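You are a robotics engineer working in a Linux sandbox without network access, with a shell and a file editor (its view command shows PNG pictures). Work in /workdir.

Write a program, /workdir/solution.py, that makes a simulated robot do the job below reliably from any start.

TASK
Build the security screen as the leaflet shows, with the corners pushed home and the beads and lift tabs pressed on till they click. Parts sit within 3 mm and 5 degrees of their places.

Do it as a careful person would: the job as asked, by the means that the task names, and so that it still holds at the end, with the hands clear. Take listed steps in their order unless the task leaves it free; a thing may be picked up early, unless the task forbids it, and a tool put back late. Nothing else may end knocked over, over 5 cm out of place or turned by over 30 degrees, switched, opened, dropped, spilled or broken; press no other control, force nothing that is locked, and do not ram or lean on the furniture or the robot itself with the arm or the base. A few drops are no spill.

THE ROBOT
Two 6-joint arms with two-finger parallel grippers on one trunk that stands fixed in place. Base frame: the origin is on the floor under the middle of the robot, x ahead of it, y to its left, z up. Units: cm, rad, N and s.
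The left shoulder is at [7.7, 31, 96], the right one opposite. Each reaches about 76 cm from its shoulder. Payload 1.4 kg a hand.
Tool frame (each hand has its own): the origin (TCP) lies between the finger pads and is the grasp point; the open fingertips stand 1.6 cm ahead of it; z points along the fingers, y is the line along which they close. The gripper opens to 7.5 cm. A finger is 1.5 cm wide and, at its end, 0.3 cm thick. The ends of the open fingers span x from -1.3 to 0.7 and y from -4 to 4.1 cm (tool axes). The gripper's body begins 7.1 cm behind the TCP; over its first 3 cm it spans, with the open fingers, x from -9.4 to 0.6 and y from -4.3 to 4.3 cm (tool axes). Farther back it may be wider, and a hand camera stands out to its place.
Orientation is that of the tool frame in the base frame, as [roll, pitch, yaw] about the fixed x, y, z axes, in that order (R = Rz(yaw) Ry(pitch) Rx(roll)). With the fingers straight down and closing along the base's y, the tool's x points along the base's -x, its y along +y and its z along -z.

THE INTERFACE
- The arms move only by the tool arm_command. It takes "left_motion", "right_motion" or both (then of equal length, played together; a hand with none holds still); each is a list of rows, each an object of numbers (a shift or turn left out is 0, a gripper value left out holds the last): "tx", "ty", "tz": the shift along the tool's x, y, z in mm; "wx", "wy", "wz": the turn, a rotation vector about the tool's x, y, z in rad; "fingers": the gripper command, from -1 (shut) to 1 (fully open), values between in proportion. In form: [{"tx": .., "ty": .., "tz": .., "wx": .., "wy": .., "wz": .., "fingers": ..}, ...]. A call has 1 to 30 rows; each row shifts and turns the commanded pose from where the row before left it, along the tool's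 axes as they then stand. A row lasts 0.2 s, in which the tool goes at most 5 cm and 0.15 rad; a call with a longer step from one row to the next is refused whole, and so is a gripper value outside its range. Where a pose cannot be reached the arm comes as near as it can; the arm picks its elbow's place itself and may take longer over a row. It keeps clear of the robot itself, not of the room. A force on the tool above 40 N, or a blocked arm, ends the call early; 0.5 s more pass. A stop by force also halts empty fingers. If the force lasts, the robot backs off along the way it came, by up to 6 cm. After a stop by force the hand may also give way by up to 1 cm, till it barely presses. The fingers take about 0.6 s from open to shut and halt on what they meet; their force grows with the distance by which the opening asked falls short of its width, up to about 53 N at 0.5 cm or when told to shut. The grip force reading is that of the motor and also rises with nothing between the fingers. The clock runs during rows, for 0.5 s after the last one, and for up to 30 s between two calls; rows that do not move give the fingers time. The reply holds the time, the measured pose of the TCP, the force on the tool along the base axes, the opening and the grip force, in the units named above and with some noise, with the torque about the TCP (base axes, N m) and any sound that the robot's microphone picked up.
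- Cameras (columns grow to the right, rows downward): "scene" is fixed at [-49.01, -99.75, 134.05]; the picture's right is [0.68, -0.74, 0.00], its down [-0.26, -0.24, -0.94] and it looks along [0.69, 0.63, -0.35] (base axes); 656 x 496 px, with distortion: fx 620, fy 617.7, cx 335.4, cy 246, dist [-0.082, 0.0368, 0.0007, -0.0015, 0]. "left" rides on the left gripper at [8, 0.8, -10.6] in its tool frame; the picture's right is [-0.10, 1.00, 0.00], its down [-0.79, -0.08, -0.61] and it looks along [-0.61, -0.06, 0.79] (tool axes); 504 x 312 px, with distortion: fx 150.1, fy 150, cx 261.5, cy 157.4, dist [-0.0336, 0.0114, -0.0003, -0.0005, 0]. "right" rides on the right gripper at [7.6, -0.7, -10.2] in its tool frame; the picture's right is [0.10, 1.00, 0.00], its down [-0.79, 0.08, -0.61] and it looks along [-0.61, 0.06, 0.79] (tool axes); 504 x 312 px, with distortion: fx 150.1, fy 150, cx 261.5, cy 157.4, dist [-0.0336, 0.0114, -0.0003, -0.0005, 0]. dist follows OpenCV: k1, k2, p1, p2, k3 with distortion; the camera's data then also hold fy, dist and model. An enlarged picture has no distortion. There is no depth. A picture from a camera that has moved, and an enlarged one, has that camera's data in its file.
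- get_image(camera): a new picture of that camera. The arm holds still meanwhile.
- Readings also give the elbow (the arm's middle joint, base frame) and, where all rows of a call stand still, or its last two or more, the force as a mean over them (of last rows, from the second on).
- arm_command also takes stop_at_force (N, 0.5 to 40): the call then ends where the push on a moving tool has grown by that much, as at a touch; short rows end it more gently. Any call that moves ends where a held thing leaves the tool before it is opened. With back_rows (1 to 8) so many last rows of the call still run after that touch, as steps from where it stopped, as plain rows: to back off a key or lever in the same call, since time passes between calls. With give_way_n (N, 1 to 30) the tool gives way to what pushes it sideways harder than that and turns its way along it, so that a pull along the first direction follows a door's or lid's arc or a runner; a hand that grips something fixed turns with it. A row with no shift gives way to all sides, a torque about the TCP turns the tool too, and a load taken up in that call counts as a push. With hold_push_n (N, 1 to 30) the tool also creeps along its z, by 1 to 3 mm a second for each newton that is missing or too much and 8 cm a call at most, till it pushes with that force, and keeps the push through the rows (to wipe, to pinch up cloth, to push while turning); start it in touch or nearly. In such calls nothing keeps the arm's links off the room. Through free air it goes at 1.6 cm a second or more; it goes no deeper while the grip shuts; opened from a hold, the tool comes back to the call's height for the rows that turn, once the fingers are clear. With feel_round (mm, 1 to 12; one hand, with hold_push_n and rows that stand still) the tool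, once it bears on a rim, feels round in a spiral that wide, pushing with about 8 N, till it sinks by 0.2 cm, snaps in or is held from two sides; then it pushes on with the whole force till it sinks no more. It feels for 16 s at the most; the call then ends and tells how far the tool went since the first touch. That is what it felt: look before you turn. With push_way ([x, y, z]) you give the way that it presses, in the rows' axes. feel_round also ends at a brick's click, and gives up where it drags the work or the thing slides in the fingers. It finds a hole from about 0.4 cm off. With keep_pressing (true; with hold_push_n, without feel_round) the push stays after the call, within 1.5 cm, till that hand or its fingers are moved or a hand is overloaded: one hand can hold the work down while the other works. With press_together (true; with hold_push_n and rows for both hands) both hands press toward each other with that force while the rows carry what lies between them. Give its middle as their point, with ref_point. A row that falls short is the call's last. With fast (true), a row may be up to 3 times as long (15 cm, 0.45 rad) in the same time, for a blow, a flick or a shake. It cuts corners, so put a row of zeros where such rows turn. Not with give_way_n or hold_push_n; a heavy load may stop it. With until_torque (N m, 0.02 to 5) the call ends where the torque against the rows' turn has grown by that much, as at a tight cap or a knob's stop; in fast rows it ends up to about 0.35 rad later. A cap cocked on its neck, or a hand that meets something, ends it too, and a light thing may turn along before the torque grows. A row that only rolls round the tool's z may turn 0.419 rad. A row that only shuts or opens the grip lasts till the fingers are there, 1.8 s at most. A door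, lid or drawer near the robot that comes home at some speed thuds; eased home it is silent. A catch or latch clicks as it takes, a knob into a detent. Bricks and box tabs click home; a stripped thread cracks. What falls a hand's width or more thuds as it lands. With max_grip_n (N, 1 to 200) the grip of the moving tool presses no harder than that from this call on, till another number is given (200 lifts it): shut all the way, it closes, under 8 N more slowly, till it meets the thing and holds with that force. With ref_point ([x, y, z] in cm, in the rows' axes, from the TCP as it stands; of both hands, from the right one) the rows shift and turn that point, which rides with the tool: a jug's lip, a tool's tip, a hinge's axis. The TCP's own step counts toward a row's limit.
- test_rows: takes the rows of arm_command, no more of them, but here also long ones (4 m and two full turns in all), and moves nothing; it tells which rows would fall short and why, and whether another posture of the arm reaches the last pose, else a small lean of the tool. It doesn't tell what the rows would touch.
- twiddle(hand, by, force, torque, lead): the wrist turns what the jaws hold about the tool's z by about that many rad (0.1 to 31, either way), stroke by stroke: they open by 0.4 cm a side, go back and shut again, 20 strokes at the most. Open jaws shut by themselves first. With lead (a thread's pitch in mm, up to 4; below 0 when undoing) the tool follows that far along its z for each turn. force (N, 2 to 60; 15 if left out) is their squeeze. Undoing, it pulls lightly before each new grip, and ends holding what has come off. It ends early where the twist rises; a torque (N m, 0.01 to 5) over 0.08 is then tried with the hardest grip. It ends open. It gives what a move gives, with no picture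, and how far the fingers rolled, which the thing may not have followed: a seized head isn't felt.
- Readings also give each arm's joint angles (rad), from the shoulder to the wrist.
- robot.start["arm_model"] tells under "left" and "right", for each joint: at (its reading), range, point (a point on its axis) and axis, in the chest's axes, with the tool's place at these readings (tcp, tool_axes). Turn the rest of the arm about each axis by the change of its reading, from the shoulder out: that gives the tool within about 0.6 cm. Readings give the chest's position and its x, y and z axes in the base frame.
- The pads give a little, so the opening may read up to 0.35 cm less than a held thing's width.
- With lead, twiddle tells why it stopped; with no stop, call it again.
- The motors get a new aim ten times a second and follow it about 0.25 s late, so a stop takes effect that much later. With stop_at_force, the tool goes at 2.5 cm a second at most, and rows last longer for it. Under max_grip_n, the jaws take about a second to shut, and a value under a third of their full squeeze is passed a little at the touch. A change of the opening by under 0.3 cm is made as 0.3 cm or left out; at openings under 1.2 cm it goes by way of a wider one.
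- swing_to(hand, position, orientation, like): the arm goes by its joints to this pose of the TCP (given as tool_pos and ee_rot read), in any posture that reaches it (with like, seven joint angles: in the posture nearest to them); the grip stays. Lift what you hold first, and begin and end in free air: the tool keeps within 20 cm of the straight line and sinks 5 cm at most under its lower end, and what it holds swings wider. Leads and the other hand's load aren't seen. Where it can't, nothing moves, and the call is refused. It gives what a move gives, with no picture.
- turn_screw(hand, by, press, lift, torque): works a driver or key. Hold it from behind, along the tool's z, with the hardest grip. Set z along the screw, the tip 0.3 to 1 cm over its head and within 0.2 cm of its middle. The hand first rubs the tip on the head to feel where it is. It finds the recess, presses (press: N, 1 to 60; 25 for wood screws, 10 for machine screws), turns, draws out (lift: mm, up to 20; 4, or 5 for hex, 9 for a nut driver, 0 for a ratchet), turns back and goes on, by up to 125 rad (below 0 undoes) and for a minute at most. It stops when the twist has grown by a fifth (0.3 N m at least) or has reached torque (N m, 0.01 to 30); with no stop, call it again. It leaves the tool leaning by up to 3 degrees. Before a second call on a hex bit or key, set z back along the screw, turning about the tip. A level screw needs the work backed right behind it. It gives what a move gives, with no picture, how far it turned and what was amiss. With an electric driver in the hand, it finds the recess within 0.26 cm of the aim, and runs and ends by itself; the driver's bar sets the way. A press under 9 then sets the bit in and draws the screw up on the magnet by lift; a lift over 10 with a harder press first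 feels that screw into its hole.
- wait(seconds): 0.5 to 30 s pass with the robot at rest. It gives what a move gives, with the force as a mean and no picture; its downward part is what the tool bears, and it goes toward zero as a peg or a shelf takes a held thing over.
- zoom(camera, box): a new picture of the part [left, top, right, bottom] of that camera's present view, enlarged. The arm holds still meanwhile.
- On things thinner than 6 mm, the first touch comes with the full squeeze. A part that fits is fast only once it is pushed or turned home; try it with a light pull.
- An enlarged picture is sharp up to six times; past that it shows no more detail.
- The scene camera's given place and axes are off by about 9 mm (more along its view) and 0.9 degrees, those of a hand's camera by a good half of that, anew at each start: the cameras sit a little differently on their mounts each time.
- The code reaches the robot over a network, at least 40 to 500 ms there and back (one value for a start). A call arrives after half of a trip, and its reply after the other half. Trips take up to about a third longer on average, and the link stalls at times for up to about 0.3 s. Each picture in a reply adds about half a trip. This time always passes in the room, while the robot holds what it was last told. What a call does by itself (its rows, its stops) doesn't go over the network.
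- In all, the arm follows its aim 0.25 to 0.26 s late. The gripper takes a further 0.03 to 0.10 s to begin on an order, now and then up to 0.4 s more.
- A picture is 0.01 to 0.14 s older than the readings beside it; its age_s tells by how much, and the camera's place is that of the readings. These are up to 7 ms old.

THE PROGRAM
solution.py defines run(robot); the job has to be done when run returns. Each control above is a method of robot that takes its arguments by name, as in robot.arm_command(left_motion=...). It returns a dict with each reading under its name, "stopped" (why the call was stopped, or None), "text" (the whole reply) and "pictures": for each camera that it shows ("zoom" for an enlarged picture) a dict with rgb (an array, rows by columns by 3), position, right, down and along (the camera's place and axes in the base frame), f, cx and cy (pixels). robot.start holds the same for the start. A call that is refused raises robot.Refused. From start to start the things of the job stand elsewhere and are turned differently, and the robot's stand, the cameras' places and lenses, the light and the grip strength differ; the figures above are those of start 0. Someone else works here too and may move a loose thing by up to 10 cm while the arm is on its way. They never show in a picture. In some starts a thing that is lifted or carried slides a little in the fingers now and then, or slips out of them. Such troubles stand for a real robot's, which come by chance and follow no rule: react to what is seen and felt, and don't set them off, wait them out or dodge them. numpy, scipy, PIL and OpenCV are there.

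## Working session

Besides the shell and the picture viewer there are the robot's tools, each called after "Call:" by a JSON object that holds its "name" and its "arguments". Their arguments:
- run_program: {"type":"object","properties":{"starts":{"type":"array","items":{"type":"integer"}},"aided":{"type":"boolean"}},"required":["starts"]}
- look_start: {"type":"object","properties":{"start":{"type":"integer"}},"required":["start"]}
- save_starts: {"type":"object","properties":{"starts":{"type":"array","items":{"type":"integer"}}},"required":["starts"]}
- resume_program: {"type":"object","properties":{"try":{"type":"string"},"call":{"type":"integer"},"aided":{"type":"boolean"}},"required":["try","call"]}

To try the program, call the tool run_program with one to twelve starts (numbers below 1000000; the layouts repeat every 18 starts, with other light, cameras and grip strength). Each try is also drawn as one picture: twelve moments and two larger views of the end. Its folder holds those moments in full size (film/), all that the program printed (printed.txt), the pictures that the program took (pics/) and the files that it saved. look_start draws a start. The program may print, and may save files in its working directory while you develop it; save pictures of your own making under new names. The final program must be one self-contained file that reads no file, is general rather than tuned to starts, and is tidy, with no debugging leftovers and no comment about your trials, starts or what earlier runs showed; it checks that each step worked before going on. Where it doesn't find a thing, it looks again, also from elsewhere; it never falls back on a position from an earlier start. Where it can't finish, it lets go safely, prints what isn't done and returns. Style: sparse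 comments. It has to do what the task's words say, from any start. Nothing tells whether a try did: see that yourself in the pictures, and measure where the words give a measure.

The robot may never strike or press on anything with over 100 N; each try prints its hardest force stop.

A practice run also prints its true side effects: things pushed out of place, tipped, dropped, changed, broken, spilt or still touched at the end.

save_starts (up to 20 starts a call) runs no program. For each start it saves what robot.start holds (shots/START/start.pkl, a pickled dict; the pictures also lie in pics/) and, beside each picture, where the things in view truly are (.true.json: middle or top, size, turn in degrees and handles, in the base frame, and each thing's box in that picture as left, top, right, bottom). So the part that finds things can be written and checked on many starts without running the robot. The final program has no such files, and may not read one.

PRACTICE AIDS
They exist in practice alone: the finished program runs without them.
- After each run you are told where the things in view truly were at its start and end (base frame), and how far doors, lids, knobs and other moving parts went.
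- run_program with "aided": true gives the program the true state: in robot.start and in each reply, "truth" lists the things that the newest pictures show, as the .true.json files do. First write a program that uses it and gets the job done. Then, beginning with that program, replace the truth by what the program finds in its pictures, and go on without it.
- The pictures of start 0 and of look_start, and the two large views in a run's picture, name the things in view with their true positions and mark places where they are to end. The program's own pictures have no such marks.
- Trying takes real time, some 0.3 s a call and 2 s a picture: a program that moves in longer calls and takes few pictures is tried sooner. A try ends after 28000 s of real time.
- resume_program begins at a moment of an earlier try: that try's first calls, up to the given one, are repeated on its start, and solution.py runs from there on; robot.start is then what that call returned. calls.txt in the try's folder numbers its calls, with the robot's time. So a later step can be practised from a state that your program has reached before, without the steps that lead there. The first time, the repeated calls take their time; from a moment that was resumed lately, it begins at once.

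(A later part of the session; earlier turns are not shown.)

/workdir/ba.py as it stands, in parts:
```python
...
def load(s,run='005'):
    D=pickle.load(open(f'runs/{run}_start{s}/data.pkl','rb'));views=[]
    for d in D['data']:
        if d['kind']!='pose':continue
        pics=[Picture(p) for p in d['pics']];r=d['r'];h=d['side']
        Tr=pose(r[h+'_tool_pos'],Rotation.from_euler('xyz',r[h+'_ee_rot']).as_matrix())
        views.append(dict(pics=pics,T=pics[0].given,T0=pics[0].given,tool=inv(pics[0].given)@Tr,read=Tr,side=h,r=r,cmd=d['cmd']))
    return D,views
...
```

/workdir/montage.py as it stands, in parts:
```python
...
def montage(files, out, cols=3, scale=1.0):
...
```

```bash
cd /workdir && d=$(ls -d runs/* | tail -1) && cat $d/log.txt && tail -2 runs/010_start4/calls.txt && cat > plot.py <<'EOF'
import cv2,numpy as np
def plot(series,w=520,h=300,label='',xlim=None,ylim=None,lines=True):
    im=np.full((h,w,3),255,np.uint8); X=np.concatenate([s[0] for s in series]);Y=np.concatenate([s[1] for s in series])
    x0,x1=xlim or (X.min(),X.max());y0,y1=ylim or (Y.min(),Y.max())
    f=lambda x,y:np.c_[30+(np.array(x)-x0)/(x1-x0+1e-9)*(w-40),h-20-(np.array(y)-y0)/(y1-y0+1e-9)*(h-30)].astype(np.int32)
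    cv2.polylines(im,[f([x0,x1],[0,0]),f([0,0],[y0,y1])],False,(200,200,200))
    for s,c in zip(series,[(200,0,0),(0,0,220),(0,150,0),(0,150,200),(150,0,150),(0,0,0),(150,150,0),(120,120,120),(60,90,160)]):
        p=f(*s[:2]); c=s[2] if len(s)>2 else c
        if lines: cv2.polylines(im,[p],False,c,1,cv2.LINE_AA)
        for q in p.tolist(): cv2.circle(im,tuple(q),1,c,-1)
    cv2.putText(im,f'{label} x[{x0:.2f},{x1:.2f}] y[{y0:.2f},{y1:.2f}]',(5,h-5),0,0.45,(0,0,0)); return im
EOF
python - <<EOF
from plot import *; from montage import montage
d=np.load('$d/fr.npy')*57.3; d-=d[:1,:1]; n=np.arange(len(d))
montage([plot([(n,d[:,0,j]),(n,d[:,1,j])],800,260,str(j)) for j in range(6)],'v/a.png',2)
EOF
```

```text
[107 113]   reply: None ['stops so far: 1']
[107 113] 1 rel [-0.07 -0.01  0.16  1.83  0.81  0.3 ]
[108 115]   reply: None ['stops so far: 1']
[108 115] 2 rel [-0.26  0.17  0.19  2.01  0.83  0.83]
[109 116]   reply: None ['stops so far: 1']
[109 116] 4 rel [-0.42  0.97  0.49  3.42  0.8   1.27]
[110 117]   reply: None ['stops so far: 1']
[110 117] 6 rel [-0.42  1.96  0.84  5.39  0.51  1.53]
[111 118]   reply: None ['stops so far: 1']
[111 118] 8 rel [-1.13  4.51  1.72  9.61  0.34  2.96]
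[112 121]   reply: None ['stops so far: 1']
[114 121]    truth screen corner stake [38.8, 32.2, 74.8] -173.0 2 | mine [38.82 32.05 74.71] -173.0 3.6
[114 121]    truth plain top rail [41.6, 18.0, 75.0] 95.0 2 | mine [41.72 17.89 74.56] 94.4 2.7
[115 123]   reply: None ['stops so far: 1']
[116 124]   reply: None ['stops so far: 1']
[119 126]   reply: None ['stops so far: 1']
[120 127]   reply: None ['stops so far: 1']
[123 133]   reply: None ['stops so far: 1']
[124 138]   reply: None ['stops so far: 1']
[125 139]   reply: None ['stops so far: 1']
[126 140]   reply: None ['stops so far: 1']
[127 140]   reply: None ['stops so far: 1']
[128 141]   reply: None ['stops so far: 1']
[129 142]   reply: None ['stops so far: 1']
[130 143]   reply: None ['stops so far: 1']
[131 144]   reply: None ['stops so far: 1']
[132 145]   reply: None ['stops so far: 1']
[133 146]   reply: None ['stops so far: 1']
[134 146]   reply: None ['stops so far: 1']
[135 147]   reply: None ['stops so far: 1']
[136 148]   reply: None ['stops so far: 1']
[137 149]   reply: None ['stops so far: 1']
[138 150]   reply: None ['stops so far: 1']
[139 151]   reply: None ['stops so far: 1']
[140 151]   reply: None ['stops so far: 1']
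[141 152]   reply: None ['stops so far: 1']
[142 153]   reply: None ['stops so far: 1']
[143 154]   reply: None ['stops so far: 1']
[144 155]   reply: None ['stops so far: 1']
[145 156]   reply: None ['stops so far: 1']
[146 156]   reply: None ['stops so far: 1']
[147 157]   reply: None ['stops so far: 1']
[148 158]   reply: None ['stops so far: 1']
[149 159]   reply: None ['stops so far: 1']
[150 160]   reply: None ['stops so far: 1']
[151 161]   reply: None ['stops so far: 1']
[152 162]   reply: None ['stops so far: 1']
[153 162]   reply: None ['stops so far: 1']
[154 163]   reply: None ['stops so far: 1']
[155 164]   reply: None ['stops so far: 1']
[156 165]   reply: None ['stops so far: 1']
[157 166]   reply: None ['stops so far: 1']
[158 167]   reply: None ['stops so far: 1']
[159 168]   reply: None ['stops so far: 1']
[160 169]   reply: None ['stops so far: 1']
[161 169]   reply: None ['stops so far: 1']
[162 170]   reply: None ['stops so far: 1']
[163 171]   reply: None ['stops so far: 1']
[164 172]   reply: None ['stops so far: 1']
[165 173]   reply: None ['stops so far: 1']
[166 174]   reply: None ['stops so far: 1']
[167 174]   reply: None ['stops so far: 1']
[168 175]   reply: None ['stops so far: 1']
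[169 176]   reply: None ['stops so far: 1']
[170 177]   reply: None ['stops so far: 1']
[171 178]   reply: None ['stops so far: 1']
[172 179]   reply: None ['stops so far: 1']
[173 180]   reply: None ['stops so far: 1']
[174 180]   reply: None ['stops so far: 1']
[175 181]   reply: None ['stops so far: 1']
[176 182]   reply: None ['stops so far: 1']
[177 183]   reply: None ['stops so far: 1']
[178 184]   reply: None ['stops so far: 1']
[179 185]   reply: None ['stops so far: 1']
[180 186]   reply: None ['stops so far: 1']
[181 187]   reply: None ['stops so far: 1']
[182 188]   reply: None ['stops so far: 1']
[183 188]   reply: None ['stops so far: 1']
[184 189]   reply: None ['stops so far: 1']
[185 190]   reply: None ['stops so far: 1']
[186 191]   reply: None ['stops so far: 1']
[187 192]   reply: None ['stops so far: 1']
[188 193]   reply: None ['stops so far: 1']
[189 193]   reply: None ['stops so far: 1']
[190 194]   reply: None ['stops so far: 1']
[191 195]   reply: None ['stops so far: 1']
[192 196]   reply: None ['stops so far: 1']
[193 197]   reply: None ['stops so far: 1']
[194 198]   reply: None ['stops so far: 1']
[195 198]   reply: None ['stops so far: 1']
[196 199]   reply: None ['stops so far: 1']
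[197 200]   reply: None ['stops so far: 1']
[198 201]   reply: None ['stops so far: 1']
[199 202]   reply: None ['stops so far: 1']
[200 203]   reply: None ['stops so far: 1']
[201 204]   reply: None ['stops so far: 1']
[202 204]   reply: None ['stops so far: 1']
[203 205]   reply: None ['stops so far: 1']
[204 206]   reply: None ['stops so far: 1']
[205 207]   reply: None ['stops so far: 1']
[206 208]   reply: None ['stops so far: 1']
[207 209]   reply: None ['stops so far: 1']
[208 210]   reply: None ['stops so far: 1']
[209 210]   reply: None ['stops so far: 1']
[210 211]   reply: None ['stops so far: 1']
[211 212]   reply: None ['stops so far: 1']
[212 213]   reply: None ['stops so far: 1']
[213 214]   reply: None ['stops so far: 1']
[214 215]   reply: None ['stops so far: 1']
[215 216]   reply: None ['stops so far: 1']
[216 216]   reply: None ['stops so far: 1']
[217 217]   reply: None ['stops so far: 1']
[218 218]   reply: None ['stops so far: 1']
[219 219]   reply: None ['stops so far: 1']
[220 220]   reply: None ['stops so far: 1']
[221 221]   reply: None ['stops so far: 1']
[222 221]   reply: None ['stops so far: 1']
[223 222]   reply: None ['stops so far: 1']
[224 223]   reply: None ['stops so far: 1']
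[225 224]   reply: None ['stops so far: 1']
[226 225]   reply: None ['stops so far: 1']
[227 226]   reply: None ['stops so far: 1']
[228 226]   reply: None ['stops so far: 1']
[229 227]   reply: None ['stops so far: 1']
[230 228]   reply: None ['stops so far: 1']
[231 229]   reply: None ['stops so far: 1']
[232 230]   reply: None ['stops so far: 1']
[233 231]   reply: None ['stops so far: 1']
[234 232]   reply: None ['stops so far: 1']
105 111.8 s zoom
106 112.1 s zoom
```

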